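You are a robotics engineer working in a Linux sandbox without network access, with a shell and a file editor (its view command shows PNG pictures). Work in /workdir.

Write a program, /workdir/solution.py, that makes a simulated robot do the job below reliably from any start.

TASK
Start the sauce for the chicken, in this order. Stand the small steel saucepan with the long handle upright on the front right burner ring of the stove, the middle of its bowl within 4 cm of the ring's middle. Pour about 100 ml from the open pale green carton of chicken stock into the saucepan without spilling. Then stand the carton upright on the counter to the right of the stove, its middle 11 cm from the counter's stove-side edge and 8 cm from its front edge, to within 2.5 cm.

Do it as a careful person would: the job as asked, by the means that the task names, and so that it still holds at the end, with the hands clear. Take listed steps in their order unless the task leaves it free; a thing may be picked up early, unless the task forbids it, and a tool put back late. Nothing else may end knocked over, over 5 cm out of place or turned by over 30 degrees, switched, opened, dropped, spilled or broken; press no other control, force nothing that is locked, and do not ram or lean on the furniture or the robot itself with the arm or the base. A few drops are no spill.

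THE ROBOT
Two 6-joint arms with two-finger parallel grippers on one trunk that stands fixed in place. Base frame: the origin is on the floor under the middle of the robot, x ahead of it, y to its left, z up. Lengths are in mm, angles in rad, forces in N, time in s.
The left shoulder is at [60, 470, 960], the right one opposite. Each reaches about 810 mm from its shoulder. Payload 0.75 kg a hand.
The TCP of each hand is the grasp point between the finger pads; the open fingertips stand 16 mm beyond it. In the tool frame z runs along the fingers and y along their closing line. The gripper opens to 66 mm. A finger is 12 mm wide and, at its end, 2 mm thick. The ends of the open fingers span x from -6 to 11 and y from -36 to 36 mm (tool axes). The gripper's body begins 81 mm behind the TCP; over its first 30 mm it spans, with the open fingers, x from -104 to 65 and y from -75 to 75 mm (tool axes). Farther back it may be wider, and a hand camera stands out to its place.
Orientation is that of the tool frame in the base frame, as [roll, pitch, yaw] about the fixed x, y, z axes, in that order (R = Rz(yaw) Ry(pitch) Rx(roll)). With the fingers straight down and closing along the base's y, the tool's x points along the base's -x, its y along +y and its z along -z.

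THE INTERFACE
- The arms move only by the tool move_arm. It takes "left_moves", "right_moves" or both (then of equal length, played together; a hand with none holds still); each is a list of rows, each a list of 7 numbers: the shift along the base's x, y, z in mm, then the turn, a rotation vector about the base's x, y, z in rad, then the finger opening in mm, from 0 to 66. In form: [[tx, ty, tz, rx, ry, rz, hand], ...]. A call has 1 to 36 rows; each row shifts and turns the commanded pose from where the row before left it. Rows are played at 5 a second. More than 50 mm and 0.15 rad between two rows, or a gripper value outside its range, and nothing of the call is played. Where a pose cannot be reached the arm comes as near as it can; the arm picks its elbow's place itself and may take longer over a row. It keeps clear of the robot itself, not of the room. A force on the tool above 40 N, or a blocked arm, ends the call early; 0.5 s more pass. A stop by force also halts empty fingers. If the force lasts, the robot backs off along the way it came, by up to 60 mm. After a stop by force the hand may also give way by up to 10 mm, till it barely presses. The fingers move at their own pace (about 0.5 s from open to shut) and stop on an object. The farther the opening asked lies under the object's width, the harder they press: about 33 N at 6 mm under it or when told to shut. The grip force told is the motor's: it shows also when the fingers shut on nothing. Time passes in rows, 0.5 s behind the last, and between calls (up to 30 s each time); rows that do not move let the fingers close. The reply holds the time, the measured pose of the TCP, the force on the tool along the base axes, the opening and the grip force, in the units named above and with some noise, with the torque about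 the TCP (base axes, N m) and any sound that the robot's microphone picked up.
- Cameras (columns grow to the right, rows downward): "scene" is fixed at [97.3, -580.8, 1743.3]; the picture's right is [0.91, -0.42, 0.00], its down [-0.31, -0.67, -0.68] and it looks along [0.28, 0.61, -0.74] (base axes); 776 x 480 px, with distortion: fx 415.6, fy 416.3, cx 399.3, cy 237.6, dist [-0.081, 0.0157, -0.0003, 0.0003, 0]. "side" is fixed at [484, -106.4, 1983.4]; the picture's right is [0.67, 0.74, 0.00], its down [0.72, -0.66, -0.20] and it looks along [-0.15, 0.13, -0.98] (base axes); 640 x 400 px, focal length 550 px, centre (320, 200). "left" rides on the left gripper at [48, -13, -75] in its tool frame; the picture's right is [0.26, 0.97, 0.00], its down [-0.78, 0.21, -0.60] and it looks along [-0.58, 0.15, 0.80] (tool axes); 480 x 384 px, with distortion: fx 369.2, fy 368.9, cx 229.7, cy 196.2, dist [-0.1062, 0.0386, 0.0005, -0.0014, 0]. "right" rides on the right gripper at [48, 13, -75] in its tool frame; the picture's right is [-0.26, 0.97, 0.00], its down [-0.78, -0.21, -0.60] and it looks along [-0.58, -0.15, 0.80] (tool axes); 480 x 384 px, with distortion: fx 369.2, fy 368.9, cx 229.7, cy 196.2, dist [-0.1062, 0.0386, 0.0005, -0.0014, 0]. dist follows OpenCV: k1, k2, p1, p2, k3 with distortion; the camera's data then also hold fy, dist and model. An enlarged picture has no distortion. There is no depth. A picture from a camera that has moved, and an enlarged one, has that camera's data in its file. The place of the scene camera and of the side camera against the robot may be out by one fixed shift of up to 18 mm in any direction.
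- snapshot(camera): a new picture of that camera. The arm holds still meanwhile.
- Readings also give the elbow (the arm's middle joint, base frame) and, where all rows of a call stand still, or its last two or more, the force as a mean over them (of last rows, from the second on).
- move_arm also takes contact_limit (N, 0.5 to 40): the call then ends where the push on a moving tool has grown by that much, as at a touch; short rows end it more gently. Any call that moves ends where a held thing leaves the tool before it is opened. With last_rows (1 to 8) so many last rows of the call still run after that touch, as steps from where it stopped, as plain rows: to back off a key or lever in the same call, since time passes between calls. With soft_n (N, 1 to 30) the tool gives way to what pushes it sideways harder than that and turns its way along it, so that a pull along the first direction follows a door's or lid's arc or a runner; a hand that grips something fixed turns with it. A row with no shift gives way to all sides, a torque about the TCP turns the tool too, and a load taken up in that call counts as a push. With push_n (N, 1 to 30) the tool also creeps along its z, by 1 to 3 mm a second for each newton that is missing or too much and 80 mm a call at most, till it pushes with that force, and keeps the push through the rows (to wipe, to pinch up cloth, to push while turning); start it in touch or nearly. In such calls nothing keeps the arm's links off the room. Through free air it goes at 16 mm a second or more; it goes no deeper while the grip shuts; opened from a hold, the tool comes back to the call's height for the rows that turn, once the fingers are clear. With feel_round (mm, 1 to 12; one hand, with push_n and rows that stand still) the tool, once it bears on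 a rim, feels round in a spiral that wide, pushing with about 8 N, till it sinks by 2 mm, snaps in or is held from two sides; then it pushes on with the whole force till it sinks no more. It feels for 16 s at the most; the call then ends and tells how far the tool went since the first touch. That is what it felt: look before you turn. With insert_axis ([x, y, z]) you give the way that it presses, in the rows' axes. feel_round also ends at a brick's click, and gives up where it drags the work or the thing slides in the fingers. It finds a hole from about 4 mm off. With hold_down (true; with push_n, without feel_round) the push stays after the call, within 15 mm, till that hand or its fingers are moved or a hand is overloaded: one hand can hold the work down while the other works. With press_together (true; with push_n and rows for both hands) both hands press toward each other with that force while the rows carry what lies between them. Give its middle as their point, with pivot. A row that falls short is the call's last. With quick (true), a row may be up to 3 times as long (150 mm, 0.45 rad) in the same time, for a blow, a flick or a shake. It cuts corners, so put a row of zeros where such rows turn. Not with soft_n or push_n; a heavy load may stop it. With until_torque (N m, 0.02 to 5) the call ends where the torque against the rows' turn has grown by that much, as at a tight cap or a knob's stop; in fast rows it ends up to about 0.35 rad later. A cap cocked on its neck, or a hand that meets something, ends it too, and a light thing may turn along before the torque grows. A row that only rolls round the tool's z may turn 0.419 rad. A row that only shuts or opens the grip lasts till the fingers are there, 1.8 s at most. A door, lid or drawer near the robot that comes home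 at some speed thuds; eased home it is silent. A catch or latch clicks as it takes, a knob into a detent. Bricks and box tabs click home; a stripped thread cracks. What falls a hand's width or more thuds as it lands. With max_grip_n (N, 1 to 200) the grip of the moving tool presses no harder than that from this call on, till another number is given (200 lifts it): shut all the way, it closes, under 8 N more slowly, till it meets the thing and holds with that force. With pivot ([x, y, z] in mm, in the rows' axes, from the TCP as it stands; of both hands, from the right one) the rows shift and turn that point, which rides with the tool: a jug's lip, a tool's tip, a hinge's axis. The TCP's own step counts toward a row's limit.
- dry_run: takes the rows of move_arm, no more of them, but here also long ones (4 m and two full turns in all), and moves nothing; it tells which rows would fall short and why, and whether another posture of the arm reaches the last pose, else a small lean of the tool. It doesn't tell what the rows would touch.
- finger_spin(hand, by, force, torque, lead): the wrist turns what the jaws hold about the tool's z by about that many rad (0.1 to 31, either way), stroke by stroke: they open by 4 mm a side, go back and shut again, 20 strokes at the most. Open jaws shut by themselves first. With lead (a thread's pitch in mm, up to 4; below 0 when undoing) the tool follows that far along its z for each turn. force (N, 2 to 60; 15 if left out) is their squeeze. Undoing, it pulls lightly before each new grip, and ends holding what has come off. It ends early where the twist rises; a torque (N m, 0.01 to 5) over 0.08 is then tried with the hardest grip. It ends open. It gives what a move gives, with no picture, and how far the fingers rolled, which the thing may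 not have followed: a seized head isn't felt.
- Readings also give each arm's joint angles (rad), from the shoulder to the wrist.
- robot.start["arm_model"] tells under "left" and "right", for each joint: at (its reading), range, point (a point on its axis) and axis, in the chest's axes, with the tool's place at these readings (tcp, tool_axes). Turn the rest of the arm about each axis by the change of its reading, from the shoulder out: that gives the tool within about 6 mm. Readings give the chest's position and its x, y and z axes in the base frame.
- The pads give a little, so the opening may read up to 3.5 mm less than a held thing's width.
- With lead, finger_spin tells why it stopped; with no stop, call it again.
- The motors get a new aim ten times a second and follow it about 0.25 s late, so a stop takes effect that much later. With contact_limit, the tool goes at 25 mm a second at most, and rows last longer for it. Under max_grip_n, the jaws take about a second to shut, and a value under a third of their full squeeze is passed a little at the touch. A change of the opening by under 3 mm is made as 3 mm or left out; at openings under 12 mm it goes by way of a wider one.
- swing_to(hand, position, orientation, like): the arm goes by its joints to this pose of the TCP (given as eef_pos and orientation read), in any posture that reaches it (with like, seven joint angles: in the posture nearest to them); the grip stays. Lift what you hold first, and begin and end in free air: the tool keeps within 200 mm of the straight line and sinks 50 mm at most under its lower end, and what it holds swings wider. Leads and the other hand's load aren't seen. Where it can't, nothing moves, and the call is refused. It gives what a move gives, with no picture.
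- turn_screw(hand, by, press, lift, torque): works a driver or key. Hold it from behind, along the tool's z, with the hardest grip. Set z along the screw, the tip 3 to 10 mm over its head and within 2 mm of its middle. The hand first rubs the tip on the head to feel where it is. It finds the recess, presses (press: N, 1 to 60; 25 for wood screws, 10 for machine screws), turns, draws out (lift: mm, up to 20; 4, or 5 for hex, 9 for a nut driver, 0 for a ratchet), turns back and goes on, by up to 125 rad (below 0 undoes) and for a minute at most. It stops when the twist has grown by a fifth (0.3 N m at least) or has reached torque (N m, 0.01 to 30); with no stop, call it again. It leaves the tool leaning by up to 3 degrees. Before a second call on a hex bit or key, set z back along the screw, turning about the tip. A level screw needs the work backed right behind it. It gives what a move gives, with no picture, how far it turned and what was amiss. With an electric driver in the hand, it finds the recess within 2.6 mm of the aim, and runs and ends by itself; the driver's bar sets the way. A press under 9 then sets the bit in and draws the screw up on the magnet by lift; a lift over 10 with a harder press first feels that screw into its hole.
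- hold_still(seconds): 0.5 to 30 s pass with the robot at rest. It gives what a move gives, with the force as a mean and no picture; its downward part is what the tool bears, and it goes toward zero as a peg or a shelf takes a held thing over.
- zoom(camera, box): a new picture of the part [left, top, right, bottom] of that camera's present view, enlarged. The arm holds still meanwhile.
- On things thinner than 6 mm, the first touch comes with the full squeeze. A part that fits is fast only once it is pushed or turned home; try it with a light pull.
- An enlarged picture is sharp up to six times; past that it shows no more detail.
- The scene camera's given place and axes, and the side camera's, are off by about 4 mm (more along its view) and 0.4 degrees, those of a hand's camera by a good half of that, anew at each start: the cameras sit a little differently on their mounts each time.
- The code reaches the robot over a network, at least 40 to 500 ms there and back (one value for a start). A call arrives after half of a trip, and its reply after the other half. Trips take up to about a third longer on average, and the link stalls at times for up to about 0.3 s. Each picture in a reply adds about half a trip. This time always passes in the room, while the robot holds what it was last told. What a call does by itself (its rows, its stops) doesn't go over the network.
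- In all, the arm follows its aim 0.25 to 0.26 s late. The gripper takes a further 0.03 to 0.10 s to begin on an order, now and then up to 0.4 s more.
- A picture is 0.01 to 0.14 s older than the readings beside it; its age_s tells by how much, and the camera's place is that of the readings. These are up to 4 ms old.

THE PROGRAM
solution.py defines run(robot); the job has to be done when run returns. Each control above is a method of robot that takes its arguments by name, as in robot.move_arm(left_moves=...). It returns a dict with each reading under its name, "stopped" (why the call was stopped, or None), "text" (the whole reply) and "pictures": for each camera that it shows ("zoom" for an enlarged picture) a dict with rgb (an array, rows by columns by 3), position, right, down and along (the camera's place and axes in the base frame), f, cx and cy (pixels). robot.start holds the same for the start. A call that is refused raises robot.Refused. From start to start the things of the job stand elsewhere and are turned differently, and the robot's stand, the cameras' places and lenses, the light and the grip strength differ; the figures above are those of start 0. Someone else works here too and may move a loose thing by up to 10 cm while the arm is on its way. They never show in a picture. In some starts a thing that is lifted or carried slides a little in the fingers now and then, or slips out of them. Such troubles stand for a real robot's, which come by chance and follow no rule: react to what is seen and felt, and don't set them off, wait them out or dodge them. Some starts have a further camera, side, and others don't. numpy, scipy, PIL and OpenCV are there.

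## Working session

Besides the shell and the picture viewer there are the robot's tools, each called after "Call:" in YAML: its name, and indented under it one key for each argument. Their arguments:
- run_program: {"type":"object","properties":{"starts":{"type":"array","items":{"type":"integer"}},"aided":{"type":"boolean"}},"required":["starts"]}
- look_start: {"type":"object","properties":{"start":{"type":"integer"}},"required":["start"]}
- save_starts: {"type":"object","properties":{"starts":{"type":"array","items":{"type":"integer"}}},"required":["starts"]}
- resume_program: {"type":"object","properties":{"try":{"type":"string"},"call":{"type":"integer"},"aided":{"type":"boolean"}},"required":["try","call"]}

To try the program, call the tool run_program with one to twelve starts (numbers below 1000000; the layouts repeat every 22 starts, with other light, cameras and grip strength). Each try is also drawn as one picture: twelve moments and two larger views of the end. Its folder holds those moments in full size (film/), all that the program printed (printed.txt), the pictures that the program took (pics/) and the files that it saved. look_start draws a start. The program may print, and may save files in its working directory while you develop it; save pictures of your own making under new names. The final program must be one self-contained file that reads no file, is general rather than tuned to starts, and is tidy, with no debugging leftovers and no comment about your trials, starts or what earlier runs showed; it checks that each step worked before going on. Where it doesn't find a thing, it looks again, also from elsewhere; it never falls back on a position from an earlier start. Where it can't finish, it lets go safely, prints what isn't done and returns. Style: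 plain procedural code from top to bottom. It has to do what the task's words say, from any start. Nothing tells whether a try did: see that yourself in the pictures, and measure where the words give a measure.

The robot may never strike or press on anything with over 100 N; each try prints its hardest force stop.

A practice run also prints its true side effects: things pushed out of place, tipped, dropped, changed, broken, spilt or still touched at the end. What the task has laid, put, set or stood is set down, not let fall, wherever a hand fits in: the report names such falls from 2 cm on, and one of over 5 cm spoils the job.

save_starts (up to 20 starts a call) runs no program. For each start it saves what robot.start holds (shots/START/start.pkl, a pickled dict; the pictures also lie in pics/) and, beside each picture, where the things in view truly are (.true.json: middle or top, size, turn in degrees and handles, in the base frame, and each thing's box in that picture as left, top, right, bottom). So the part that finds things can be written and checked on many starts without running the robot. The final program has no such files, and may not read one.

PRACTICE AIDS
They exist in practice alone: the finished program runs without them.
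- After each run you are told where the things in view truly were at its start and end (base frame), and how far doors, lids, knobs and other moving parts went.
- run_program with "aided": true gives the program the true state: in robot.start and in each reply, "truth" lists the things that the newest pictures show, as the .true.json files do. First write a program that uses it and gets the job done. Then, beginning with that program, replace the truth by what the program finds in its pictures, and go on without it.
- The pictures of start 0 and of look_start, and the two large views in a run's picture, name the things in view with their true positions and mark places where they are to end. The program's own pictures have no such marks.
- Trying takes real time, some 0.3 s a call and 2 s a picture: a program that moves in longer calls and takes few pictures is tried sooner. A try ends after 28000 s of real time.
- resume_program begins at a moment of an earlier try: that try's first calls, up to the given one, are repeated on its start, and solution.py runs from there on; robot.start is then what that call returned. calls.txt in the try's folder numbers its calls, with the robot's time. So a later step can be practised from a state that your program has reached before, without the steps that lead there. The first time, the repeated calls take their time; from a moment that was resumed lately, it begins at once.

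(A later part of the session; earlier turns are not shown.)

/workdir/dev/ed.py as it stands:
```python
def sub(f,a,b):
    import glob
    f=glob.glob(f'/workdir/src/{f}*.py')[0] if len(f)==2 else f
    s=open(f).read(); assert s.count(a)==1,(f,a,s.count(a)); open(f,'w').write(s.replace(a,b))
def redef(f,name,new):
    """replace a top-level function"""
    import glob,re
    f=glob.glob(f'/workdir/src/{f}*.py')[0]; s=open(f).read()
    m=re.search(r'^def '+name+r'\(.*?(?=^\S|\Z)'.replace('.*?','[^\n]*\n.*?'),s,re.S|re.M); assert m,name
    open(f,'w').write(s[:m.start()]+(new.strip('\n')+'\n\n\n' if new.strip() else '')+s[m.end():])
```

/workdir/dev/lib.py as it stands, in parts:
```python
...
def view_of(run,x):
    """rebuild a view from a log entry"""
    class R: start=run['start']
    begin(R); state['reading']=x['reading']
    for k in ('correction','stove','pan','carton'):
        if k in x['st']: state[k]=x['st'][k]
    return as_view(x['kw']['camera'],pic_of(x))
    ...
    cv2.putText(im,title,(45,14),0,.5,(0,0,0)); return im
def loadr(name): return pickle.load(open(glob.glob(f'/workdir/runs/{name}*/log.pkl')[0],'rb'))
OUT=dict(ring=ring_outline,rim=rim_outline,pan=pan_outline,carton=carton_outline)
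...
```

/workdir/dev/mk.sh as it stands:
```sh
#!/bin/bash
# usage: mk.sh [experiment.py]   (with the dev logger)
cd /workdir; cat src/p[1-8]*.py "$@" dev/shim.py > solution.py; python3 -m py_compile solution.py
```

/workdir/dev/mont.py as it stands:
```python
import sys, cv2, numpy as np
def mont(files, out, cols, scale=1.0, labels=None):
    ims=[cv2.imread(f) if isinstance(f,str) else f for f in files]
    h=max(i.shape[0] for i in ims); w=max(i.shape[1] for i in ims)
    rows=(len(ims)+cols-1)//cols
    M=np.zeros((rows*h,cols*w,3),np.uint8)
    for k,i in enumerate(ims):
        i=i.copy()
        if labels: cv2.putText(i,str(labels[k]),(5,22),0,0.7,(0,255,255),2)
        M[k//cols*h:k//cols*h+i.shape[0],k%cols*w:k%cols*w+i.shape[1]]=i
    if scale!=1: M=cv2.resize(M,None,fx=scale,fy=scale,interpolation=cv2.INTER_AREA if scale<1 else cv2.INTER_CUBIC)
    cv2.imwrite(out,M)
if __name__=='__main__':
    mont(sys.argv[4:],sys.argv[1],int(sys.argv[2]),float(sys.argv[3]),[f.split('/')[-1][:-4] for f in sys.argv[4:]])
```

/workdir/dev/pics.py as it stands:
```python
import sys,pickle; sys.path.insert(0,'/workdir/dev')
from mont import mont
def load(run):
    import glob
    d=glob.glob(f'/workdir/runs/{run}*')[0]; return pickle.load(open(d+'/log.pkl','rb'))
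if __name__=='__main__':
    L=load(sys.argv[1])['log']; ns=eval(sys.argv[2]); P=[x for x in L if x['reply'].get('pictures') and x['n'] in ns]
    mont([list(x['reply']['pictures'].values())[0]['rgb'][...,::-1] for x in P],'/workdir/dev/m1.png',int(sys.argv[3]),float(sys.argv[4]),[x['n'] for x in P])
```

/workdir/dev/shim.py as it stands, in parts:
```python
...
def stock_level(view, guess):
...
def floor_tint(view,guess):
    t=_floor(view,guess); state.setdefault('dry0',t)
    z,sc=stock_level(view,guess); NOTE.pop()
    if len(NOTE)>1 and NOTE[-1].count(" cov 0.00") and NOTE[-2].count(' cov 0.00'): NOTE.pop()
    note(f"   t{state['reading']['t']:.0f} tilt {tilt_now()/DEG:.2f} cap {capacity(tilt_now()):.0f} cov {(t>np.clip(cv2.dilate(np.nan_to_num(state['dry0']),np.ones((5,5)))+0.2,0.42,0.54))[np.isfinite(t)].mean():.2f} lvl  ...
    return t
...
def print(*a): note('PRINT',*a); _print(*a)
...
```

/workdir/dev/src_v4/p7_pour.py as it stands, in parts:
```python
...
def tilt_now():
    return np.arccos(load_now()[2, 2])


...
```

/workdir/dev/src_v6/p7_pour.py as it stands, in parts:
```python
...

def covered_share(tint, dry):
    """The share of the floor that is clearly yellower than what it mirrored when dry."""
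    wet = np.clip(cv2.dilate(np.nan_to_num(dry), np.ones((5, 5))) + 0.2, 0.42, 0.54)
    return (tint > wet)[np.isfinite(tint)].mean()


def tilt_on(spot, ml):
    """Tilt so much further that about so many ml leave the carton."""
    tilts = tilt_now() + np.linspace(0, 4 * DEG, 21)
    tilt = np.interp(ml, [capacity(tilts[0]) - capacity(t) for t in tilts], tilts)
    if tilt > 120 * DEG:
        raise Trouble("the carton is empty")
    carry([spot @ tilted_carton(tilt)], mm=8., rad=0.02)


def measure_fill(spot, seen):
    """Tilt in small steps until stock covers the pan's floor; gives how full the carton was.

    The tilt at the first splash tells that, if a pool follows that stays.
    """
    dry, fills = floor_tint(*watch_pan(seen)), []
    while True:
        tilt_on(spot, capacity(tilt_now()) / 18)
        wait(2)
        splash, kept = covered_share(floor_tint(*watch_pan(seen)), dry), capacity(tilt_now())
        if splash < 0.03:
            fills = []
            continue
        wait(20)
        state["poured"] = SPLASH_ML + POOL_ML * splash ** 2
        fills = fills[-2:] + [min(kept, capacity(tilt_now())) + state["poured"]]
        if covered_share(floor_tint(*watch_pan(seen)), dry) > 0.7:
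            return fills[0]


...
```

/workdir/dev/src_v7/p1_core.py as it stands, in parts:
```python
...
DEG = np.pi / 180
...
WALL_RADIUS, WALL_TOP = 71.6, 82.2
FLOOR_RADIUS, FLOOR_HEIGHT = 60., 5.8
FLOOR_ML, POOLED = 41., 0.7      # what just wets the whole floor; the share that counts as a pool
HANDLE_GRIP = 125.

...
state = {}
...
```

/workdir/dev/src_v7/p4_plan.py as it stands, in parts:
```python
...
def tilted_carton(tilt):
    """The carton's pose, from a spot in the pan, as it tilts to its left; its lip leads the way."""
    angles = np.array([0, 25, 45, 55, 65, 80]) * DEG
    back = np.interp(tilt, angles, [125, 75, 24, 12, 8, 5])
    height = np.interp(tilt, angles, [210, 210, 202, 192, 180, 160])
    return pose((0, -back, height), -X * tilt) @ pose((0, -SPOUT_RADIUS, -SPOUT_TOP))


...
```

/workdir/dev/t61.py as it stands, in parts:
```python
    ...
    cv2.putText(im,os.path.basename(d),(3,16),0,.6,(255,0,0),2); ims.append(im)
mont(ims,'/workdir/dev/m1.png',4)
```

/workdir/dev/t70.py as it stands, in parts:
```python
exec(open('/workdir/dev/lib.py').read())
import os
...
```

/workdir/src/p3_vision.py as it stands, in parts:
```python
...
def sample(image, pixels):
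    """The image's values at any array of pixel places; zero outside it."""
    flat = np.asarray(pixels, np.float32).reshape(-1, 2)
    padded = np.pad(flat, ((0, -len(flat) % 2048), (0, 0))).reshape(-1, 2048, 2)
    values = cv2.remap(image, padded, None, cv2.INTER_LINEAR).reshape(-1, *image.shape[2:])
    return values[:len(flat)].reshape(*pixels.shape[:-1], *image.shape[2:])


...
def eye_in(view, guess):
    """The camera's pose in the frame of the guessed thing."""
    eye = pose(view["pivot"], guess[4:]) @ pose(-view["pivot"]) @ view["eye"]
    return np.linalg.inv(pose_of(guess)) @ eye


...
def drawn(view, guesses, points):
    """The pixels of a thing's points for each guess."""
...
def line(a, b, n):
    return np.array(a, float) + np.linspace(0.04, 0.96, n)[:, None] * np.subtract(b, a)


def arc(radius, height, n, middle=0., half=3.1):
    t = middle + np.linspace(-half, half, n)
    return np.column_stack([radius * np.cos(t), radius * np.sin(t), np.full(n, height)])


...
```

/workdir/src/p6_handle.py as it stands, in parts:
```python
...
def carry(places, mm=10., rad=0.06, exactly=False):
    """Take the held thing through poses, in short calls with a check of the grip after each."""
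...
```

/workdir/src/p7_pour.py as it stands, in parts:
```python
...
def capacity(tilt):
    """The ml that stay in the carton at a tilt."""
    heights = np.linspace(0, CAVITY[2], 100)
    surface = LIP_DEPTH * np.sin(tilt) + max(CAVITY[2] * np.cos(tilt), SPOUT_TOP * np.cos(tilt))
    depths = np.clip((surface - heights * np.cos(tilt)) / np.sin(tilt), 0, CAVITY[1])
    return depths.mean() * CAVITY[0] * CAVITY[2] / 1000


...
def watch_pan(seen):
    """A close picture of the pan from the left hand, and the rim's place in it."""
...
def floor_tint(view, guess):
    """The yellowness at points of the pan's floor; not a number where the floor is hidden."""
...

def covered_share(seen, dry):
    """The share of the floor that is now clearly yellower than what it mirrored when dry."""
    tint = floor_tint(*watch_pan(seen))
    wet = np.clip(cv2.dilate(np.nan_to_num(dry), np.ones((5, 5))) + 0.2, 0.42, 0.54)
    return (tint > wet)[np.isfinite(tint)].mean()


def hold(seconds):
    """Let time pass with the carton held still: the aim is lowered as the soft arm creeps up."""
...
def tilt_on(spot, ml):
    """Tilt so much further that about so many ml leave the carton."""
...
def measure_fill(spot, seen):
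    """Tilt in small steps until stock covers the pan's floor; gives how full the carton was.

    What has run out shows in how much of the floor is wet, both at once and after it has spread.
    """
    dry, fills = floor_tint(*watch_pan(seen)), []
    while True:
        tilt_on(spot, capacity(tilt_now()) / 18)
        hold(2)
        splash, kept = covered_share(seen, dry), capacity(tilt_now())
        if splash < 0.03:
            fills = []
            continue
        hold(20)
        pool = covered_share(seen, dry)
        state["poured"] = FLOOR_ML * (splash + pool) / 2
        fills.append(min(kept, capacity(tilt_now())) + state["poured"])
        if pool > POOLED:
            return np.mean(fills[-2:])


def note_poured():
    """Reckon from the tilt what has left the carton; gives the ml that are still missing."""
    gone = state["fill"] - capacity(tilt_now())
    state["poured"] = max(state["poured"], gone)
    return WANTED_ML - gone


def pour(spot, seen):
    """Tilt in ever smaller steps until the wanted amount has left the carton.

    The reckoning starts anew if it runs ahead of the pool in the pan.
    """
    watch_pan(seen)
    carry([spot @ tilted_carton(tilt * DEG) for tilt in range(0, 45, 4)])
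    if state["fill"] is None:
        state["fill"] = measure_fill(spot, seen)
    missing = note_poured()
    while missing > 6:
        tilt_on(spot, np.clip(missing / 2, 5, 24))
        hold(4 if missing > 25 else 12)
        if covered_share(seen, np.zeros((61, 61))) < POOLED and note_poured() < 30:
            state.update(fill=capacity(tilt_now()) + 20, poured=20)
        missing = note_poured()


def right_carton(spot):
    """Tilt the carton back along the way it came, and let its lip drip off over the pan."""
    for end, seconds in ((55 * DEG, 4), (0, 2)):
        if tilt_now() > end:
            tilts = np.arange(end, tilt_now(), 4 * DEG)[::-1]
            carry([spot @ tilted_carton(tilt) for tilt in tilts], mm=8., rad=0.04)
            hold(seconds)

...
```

```bash
cd /workdir && export OMP_NUM_THREADS=1 && cat dev/lib.py && cat > dev/t72.py <<'EOF'
# unrolled far wall of the last few left zooms of a run
exec(open('/workdir/dev/lib.py').read())
import os
ims=[]
for nm in sys.argv[1:]:
    d='/workdir/runs/'+nm
    R=pickle.load(open(d+'/log.pkl','rb'))
    xs=[x for x in R['log'] if x['call']=='zoom' and x['kw']['camera']=='left' and x.get('fits') and x['fits'][-1][0]=='rim']
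    for x in xs[-4:]:
        v=view_of(R,x); g=x['fits'][-1][1]; eye=eye_in(v,g)[:3,3]
        hs=np.arange(0,30,0.14)[::-1]
        wall=np.array([arc(70.5,z,330,np.arctan2(-eye[1],-eye[0]),0.9) for z in hs])
        im=sample(v['image'],drawn(v,g,wall.reshape(-1,3))[0]).reshape(*wall.shape)
        im=np.ascontiguousarray(np.clip((im-im.mean((0,1)))*2.5+(150,130,90),0,255).astype(np.uint8)[...,::-1])
        for z,t in ((5.8,'0'),(10.6,'75'),(12.2,'100'),(13.8,'125')):
            y=int((29.9-z)/0.14); cv2.line(im,(0,y),(14,y),(0,0,255),1); cv2.line(im,(315,y),(330,y),(0,0,255),1); cv2.putText(im,t,(16,y+4),0,.35,(0,0,255))
        cv2.putText(im,nm+' t%.0f'%x['reply'].get('t',0),(3,16),0,.5,(255,0,0),2); ims.append(im)
mont(ims,'/workdir/dev/m1.png',4)
EOF
python3 dev/t72.py 023_start70 024_start98 024_start92 023_start87; grep -h " lvl " runs/023_start70/notes.txt | tail -4;  grep -h " lvl " runs/024_start98/notes.txt | tail -4
```

```text
import sys,time,pickle,glob; sys.path.insert(0,'/workdir/dev')
exec(''.join(open(f).read() for f in sorted(glob.glob('/workdir/src/p[1-8]*.py'))))
from pics import load
from mont import mont
from geo import shot
np.set_printoptions(precision=2, suppress=True, linewidth=200)
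def pic_of(x):
    p=list(x['reply']['pictures'].values())[0]
    return p if p['rgb'].ndim==3 else dict(p,rgb=cv2.imdecode(p['rgb'],1))
def view_of(run,x):
    """rebuild a view from a log entry"""
    class R: start=run['start']
    begin(R); state['reading']=x['reading']
    for k in ('correction','stove','pan','carton'):
        if k in x['st']: state[k]=x['st'][k]
    return as_view(x['kw']['camera'],pic_of(x))
def overlay(view,curves,eye=None,s=2,col=(0,255,0),im=None):
    if im is None: im=cv2.resize(view['rgb'][...,::-1],None,fx=s,fy=s,interpolation=cv2.INTER_CUBIC)
    for c in curves:
        for p in (project(view,c,eye)+.5)*s-.5:
            if np.abs(p).max()<5000: cv2.circle(im,tuple(np.int32(p*16)),16,col,-1,cv2.LINE_AA,4)
    return im
def over(view,guess,curves,s=2,col=(0,255,0),im=None):
    if im is None: im=cv2.resize(view['rgb'][...,::-1],None,fx=s,fy=s,interpolation=cv2.INTER_CUBIC)
    for c in curves:
        for p in (drawn(view,guess,c)[0]+.5)*s-.5:
            if np.abs(p).max()<5000: cv2.circle(im,tuple(np.int32(p*16)),18,col,-1,cv2.LINE_AA,4)
    return im
def entry(R,n): return [x for x in R['log'] if x['n']==n][0]
def plot(series,w=600,h=480,xstep=2,title=''):
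    im=np.full((h,w,3),255,np.uint8); X_=np.concatenate([s[0] for s in series]); Y_=np.concatenate([s[1] for s in series])
    x0,x1,y0,y1=X_.min(),X_.max(),np.nanmin(Y_),np.nanmax(Y_); fx=lambda x:40+(x-x0)/(x1-x0)*(w-50); fy=lambda y:h-25-(y-y0)/(y1-y0+1e-9)*(h-40)
    for x in np.arange(np.ceil(x0/xstep)*xstep,x1,xstep): cv2.line(im,(int(fx(x)),0),(int(fx(x)),h-20),(220,220,220)); cv2.putText(im,f'{x:g}',(int(fx(x))-8,h-5),0,.4,(0,0,0))
    for y in np.linspace(y0,y1,6): cv2.putText(im,f'{y:.3g}',(0,int(fy(y))+4),0,.4,(0,0,0))
    cols=[(200,0,0),(0,140,0),(0,0,220),(0,140,200),(160,0,160),(130,130,0),(0,0,0),(120,120,120)]
    for i,s in enumerate(series):
        cv2.polylines(im,[np.int32(np.c_[fx(np.asarray(s[0])),fy(np.nan_to_num(s[1]))]*16)],False,cols[i%8],1,cv2.LINE_AA,4); cv2.putText(im,str(s[2]),(w-130,14+13*i),0,.4,cols[i%8])
    cv2.putText(im,title,(45,14),0,.5,(0,0,0)); return im
def loadr(name): return pickle.load(open(glob.glob(f'/workdir/runs/{name}*/log.pkl')[0],'rb'))
OUT=dict(ring=ring_outline,rim=rim_outline,pan=pan_outline,carton=carton_outline)
def fitpic(R,n,s=1,k=-1):
    x=entry(R,n); v=view_of(R,x)
    if not x.get('fits'): im=cv2.resize(v['rgb'][...,::-1],None,fx=s,fy=s); txt=f'{n}'
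    else:
        o,g,sh,e=x['fits'][k]; im=over(v,g,OUT[o](eye_in(v,g)[:3,3]),s=s); txt=f'{n} {o} {sh:.2f}'
    im=np.ascontiguousarray(im); cv2.putText(im,txt,(3,16),0,.6,(0,0,255),2); return im
def fitpics(name,ns,cols=4,h=384):
    R=loadr(name); ims=[fitpic(R,n) for n in ns]; return [cv2.resize(i,(480,384)) if i.shape[0]!=384 else i for i in ims]
def moves(name,a,b):
    for x in loadr(name)['log']:
        if x['call']=='move_arm' and a<=x['n']<=b:
            h='left' if 'left_moves' in x['kw'] else 'right'; r=np.array(x['kw'][h+'_moves']); y=x['reply']
            print(x['n'],x['tag'],h[0],len(r),r[:,:3].sum(0).round(1),(np.array(y[h+'_eef_pos'])-x['reading'][h+'_eef_pos']).round(1),y[h+'_eef_pos'],np.round(y[h+'_wrist_force']),y[h+'_gripper_width'])
329    t388 tilt 94.41 cap 204 cov 1.00 lvl 6.0 0.34 rim 0.89 prev 26 lip [-20.  -29.5 155. ]
334    t394 tilt 95.58 cap 180 cov 1.00 lvl 5.4 0.19 rim 0.91 prev 47 lip [-19.9 -29.9 154.6]
339    t399 tilt 96.20 cap 167 cov 0.99 lvl 7.8 0.24 rim 0.89 prev 71 lip [-20.  -29.3 156.9]
348    t412 tilt 96.84 cap 154 cov 1.00 lvl 10.0 0.45 rim 0.91 prev 84 lip [-20.6 -29.9 152.3]
336    t442 tilt 94.82 cap 196 cov 0.97 lvl 8.4 0.24 rim 0.76 prev 35 lip [-16.9  -6.6 153.6]
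341    t448 tilt 95.81 cap 175 cov 0.98 lvl 10.0 0.36 rim 0.76 prev 66 lip [-17.4  -6.9 152.9]
350    t462 tilt 95.64 cap 179 cov 0.98 lvl 11.6 0.26 rim 0.77 prev 87 lip [-18.1  -7.3 154.7]
359    t475 tilt 96.61 cap 159 cov 0.98 lvl 11.6 0.38 rim 0.77 prev 87 lip [-18.3  -7.2 152.7]
```

View /workdir/dev/m1.png

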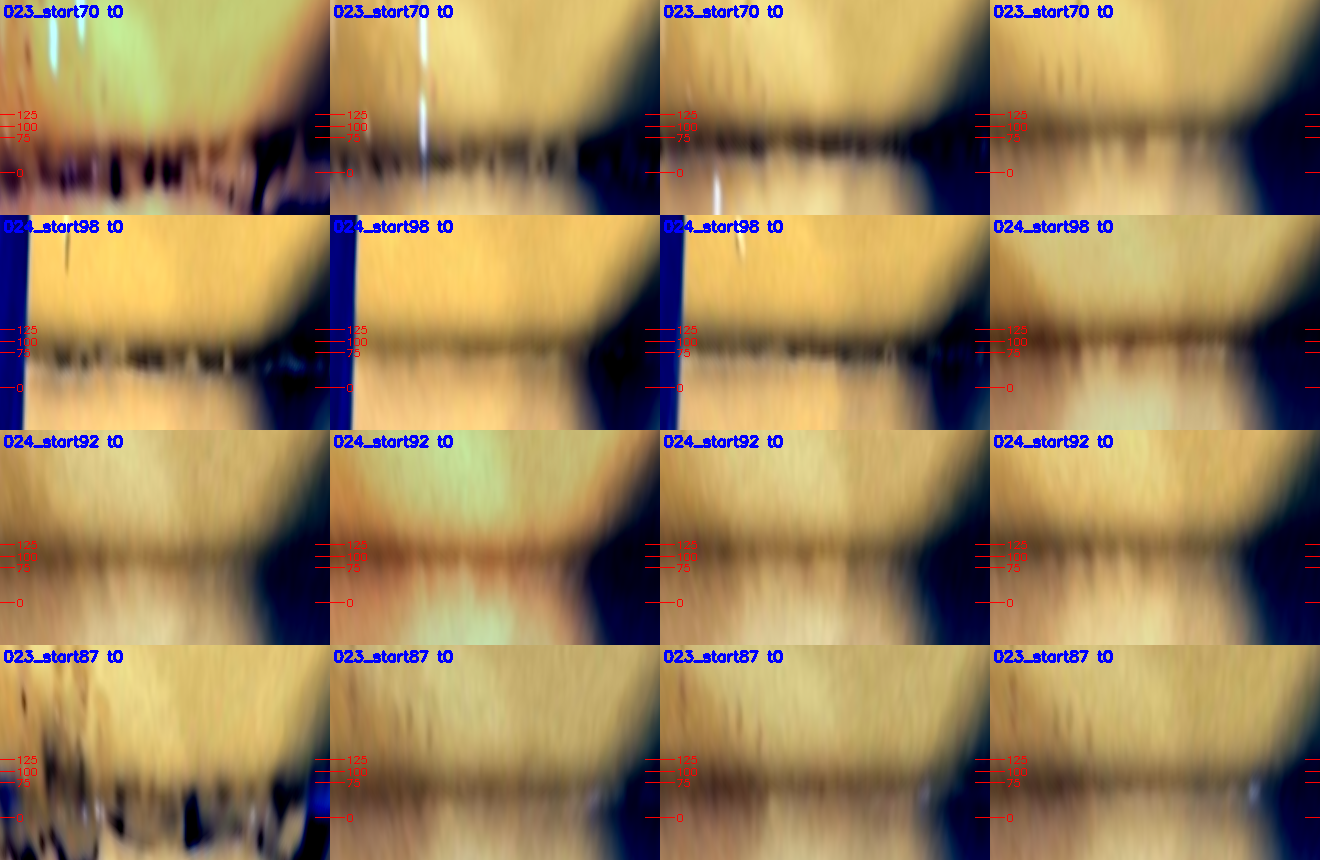

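```bash
cd /workdir && export OMP_NUM_THREADS=1 && python3 - <<'EOF'
import pickle,numpy as np
rows=pickle.load(open('dev/fills.pkl','rb'))
for F in (41,44,46,48):
    e=[]
    for nm,true,fill,steps in rows:
        f=[]
        for c,a,b in steps:
            f.append(c+F*(a+b)/2)
            if b>0.7: break
        e.append(np.mean(f[-2:])-true)
    e=np.array(e); print(F,e.mean().round(1),e.std().round(1),e.min().round(),e.max().round(),len(e))
EOF
cat dev/ed.py
```

```text
41 -2.0 7.6 -21.0 15.0 45
44 -0.2 7.6 -20.0 17.0 45
46 1.0 7.6 -19.0 19.0 45
48 2.3 7.6 -18.0 20.0 45
def sub(f,a,b):
    import glob
    f=glob.glob(f'/workdir/src/{f}*.py')[0] if len(f)==2 else f
    s=open(f).read(); assert s.count(a)==1,(f,a,s.count(a)); open(f,'w').write(s.replace(a,b))
def redef(f,name,new):
    """replace a top-level function"""
    import glob,re
    f=glob.glob(f'/workdir/src/{f}*.py')[0]; s=open(f).read()
    m=re.search(r'^def '+name+r'\(.*?(?=^\S|\Z)'.replace('.*?','[^\n]*\n.*?'),s,re.S|re.M); assert m,name
    open(f,'w').write(s[:m.start()]+(new.strip('\n')+'\n\n\n' if new.strip() else '')+s[m.end():])
```

```bash
cd /workdir && export OMP_NUM_THREADS=1 && python3 - <<'EOF'
exec(open('dev/ed.py').read())
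sub('p1','''FLOOR_ML, POOLED = 41., 0.7      # what just wets the whole floor; the share that counts as a pool
''','''FLOOR_ML, POOLED = 44., 0.7      # what just wets the whole floor; the share that counts as a pool
ML_PER_MM, MENISCUS = 15.5, 0.3      # of depth; how far under the level its line is seen
''')
redef('p7','covered_share','''
def covered_share(tint, dry):
    """The share of the floor that is now clearly yellower than what it mirrored when dry."""
    wet = np.clip(cv2.dilate(np.nan_to_num(dry), np.ones((5, 5))) + 0.2, 0.42, 0.54)
    return (tint > wet)[np.isfinite(tint)].mean()


def stock_seen(view, guess):
    """The ml in the pan, by the faint dark line that calm stock draws on the far wall.

    Without a line, or with the bolder and lower one that ripples draw, it gives None.
    """
    eye, heights = eye_in(view, guess)[:3, 3], np.arange(4, 26, 0.2)
    far = np.arctan2(-eye[1], -eye[0])
    wall = np.array([arc(WALL_RADIUS - 1.1, z, 160, far, 0.8) for z in heights])
    colours = sample(view["image"], drawn(view, guess, wall.reshape(-1, 3))[0].reshape(-1, 160, 2))
    light = np.log(colours[..., 1] + 10)
    tint = (colours[..., 1] - colours[..., 2]) / (colours.sum(-1) + 150)
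    dip = np.minimum(light[:-14], light[14:]) - light[7:-7]
    drop = (tint[:-14] - tint[14:]) * (tint[:-14] > 0.11)
    bold = gaussian_filter1d((np.clip(dip / 0.06, 0, 1) + np.clip(drop / 0.2, 0, 1)).mean(1), 2)
    depth = heights[7:-7][bold.argmax()] + MENISCUS - FLOOR_HEIGHT
    return depth * ML_PER_MM if 0.1 < bold.max() < 0.32 and 3 < depth < 11 else None
''')
sub('p7','splash, kept = covered_share(seen, dry), capacity(tilt_now())','splash, kept = covered_share(floor_tint(*watch_pan(seen)), dry), capacity(tilt_now())')
sub('p7','pool = covered_share(seen, dry)','pool = covered_share(floor_tint(*watch_pan(seen)), dry)')
redef('p7','pour','''
def pour(spot, seen):
    """Tilt in ever smaller steps until the wanted amount has left the carton.

    The reckoning starts anew if it runs ahead of the pool in the pan. Towards the end the stock
    is left to calm, and the reckoning is averaged with its level.
    """
    watch_pan(seen)
    carry([spot @ tilted_carton(tilt * DEG) for tilt in range(0, 45, 4)])
    if state["fill"] is None:
        state["fill"] = measure_fill(spot, seen)
    measures = 1
    while note_poured() > 6:
        nearly = note_poured() < 46
        tilt_on(spot, np.clip(note_poured() / 2, 5, 24))
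        hold(20 if nearly else 4)
        view, guess = watch_pan(seen)
        tint, level = floor_tint(view, guess), stock_seen(view, guess)
        if note_poured() < 30 and covered_share(tint, np.zeros_like(tint)) < POOLED:
            state.update(fill=capacity(tilt_now()) + 20, poured=20)
        elif nearly and level:
            measures += 1
            error = np.clip(level - state["poured"], -26, 26) / measures
            state.update(fill=state["fill"] + error, poured=state["poured"] + error)
''')
sub('dev/shim.py','''    z,sc=stock_level(view,guess); NOTE.pop()''','''    z,sc=stock_level(view,guess); NOTE.pop(); ml=stock_seen(view,guess)''')
sub('dev/shim.py','''lvl {z:.1f} {sc:.2f} rim''','''lvl {z:.1f} {sc:.2f} ml {ml or 0:.0f} rim''')
EOF
sed -n '/^def note_poured/,/^def right_carton/p' src/p7_pour.py; awk 'length>100' src/*.py
```

```text
def note_poured():
    """Reckon from the tilt what has left the carton; gives the ml that are still missing."""
    gone = state["fill"] - capacity(tilt_now())
    state["poured"] = max(state["poured"], gone)
    return WANTED_ML - gone


def pour(spot, seen):
    """Tilt in ever smaller steps until the wanted amount has left the carton.

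    The reckoning starts anew if it runs ahead of the pool in the pan. Towards the end the stock
    is left to calm, and the reckoning is averaged with its level.
    """
    watch_pan(seen)
    carry([spot @ tilted_carton(tilt * DEG) for tilt in range(0, 45, 4)])
    if state["fill"] is None:
        state["fill"] = measure_fill(spot, seen)
    measures = 1
    while note_poured() > 6:
        nearly = note_poured() < 46
        tilt_on(spot, np.clip(note_poured() / 2, 5, 24))
        hold(20 if nearly else 4)
        view, guess = watch_pan(seen)
        tint, level = floor_tint(view, guess), stock_seen(view, guess)
        if note_poured() < 30 and covered_share(tint, np.zeros_like(tint)) < POOLED:
            state.update(fill=capacity(tilt_now()) + 20, poured=20)
        elif nearly and level:
            measures += 1
            error = np.clip(level - state["poured"], -26, 26) / measures
            state.update(fill=state["fill"] + error, poured=state["poured"] + error)


def right_carton(spot):
```

```bash
cd /workdir && export OMP_NUM_THREADS=1 && python3 - <<'EOF'
exec(open('dev/ed.py').read())
sub('p7','''    measures = 1
    while note_poured() > 6:
        nearly = note_poured() < 46
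        tilt_on(spot, np.clip(note_poured() / 2, 5, 24))
        hold(20 if nearly else 4)
''','''    missing, measures = note_poured(), 1
    while missing > 6:
        nearly = missing < 46
        tilt_on(spot, np.clip(missing / 2, 5, 24))
        hold(20 if nearly else 4)
''')
sub('p7','''            state.update(fill=state["fill"] + error, poured=state["poured"] + error)
''','''            state.update(fill=state["fill"] + error, poured=state["poured"] + error)
        missing = note_poured()
''')
EOF
cat > dev/t73.py <<'EOF'
exec(open('/workdir/dev/lib.py').read())
for nm in sys.argv[1:]:
    R=loadr(nm)
    xs=[x for x in R['log'] if x['call']=='zoom' and x['kw']['camera']=='left' and x.get('fits') and x['fits'][-1][0]=='rim']
    out=[]
    for x in xs[-7:]:
        v=view_of(R,x); g=x['fits'][-1][1]; t=floor_tint(v,g); ml=stock_seen(v,g)
        out.append(f"{covered_share(t,np.zeros_like(t)):.2f}/{ml and round(ml)}")
    print(nm,out)
EOF
python3 dev/t73.py 023_start70 024_start98 024_start92 023_start87 && bash dev/mk.sh
```

```text
023_start70 ['0.57/None', '0.75/None', '1.00/None', '1.00/None', '0.99/None', '1.00/None', '1.00/95']
024_start98 ['0.89/None', '0.97/None', '0.97/None', '0.98/None', '0.98/95', '0.98/None', '1.00/113']
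024_start92 ['0.83/None', '1.00/None', '1.00/82', '1.00/101', '1.00/104', '1.00/116', '1.00/126']
023_start87 ['0.71/None', '0.82/None', '1.00/51', '1.00/54', '1.00/64', '1.00/73', '1.00/79']
```

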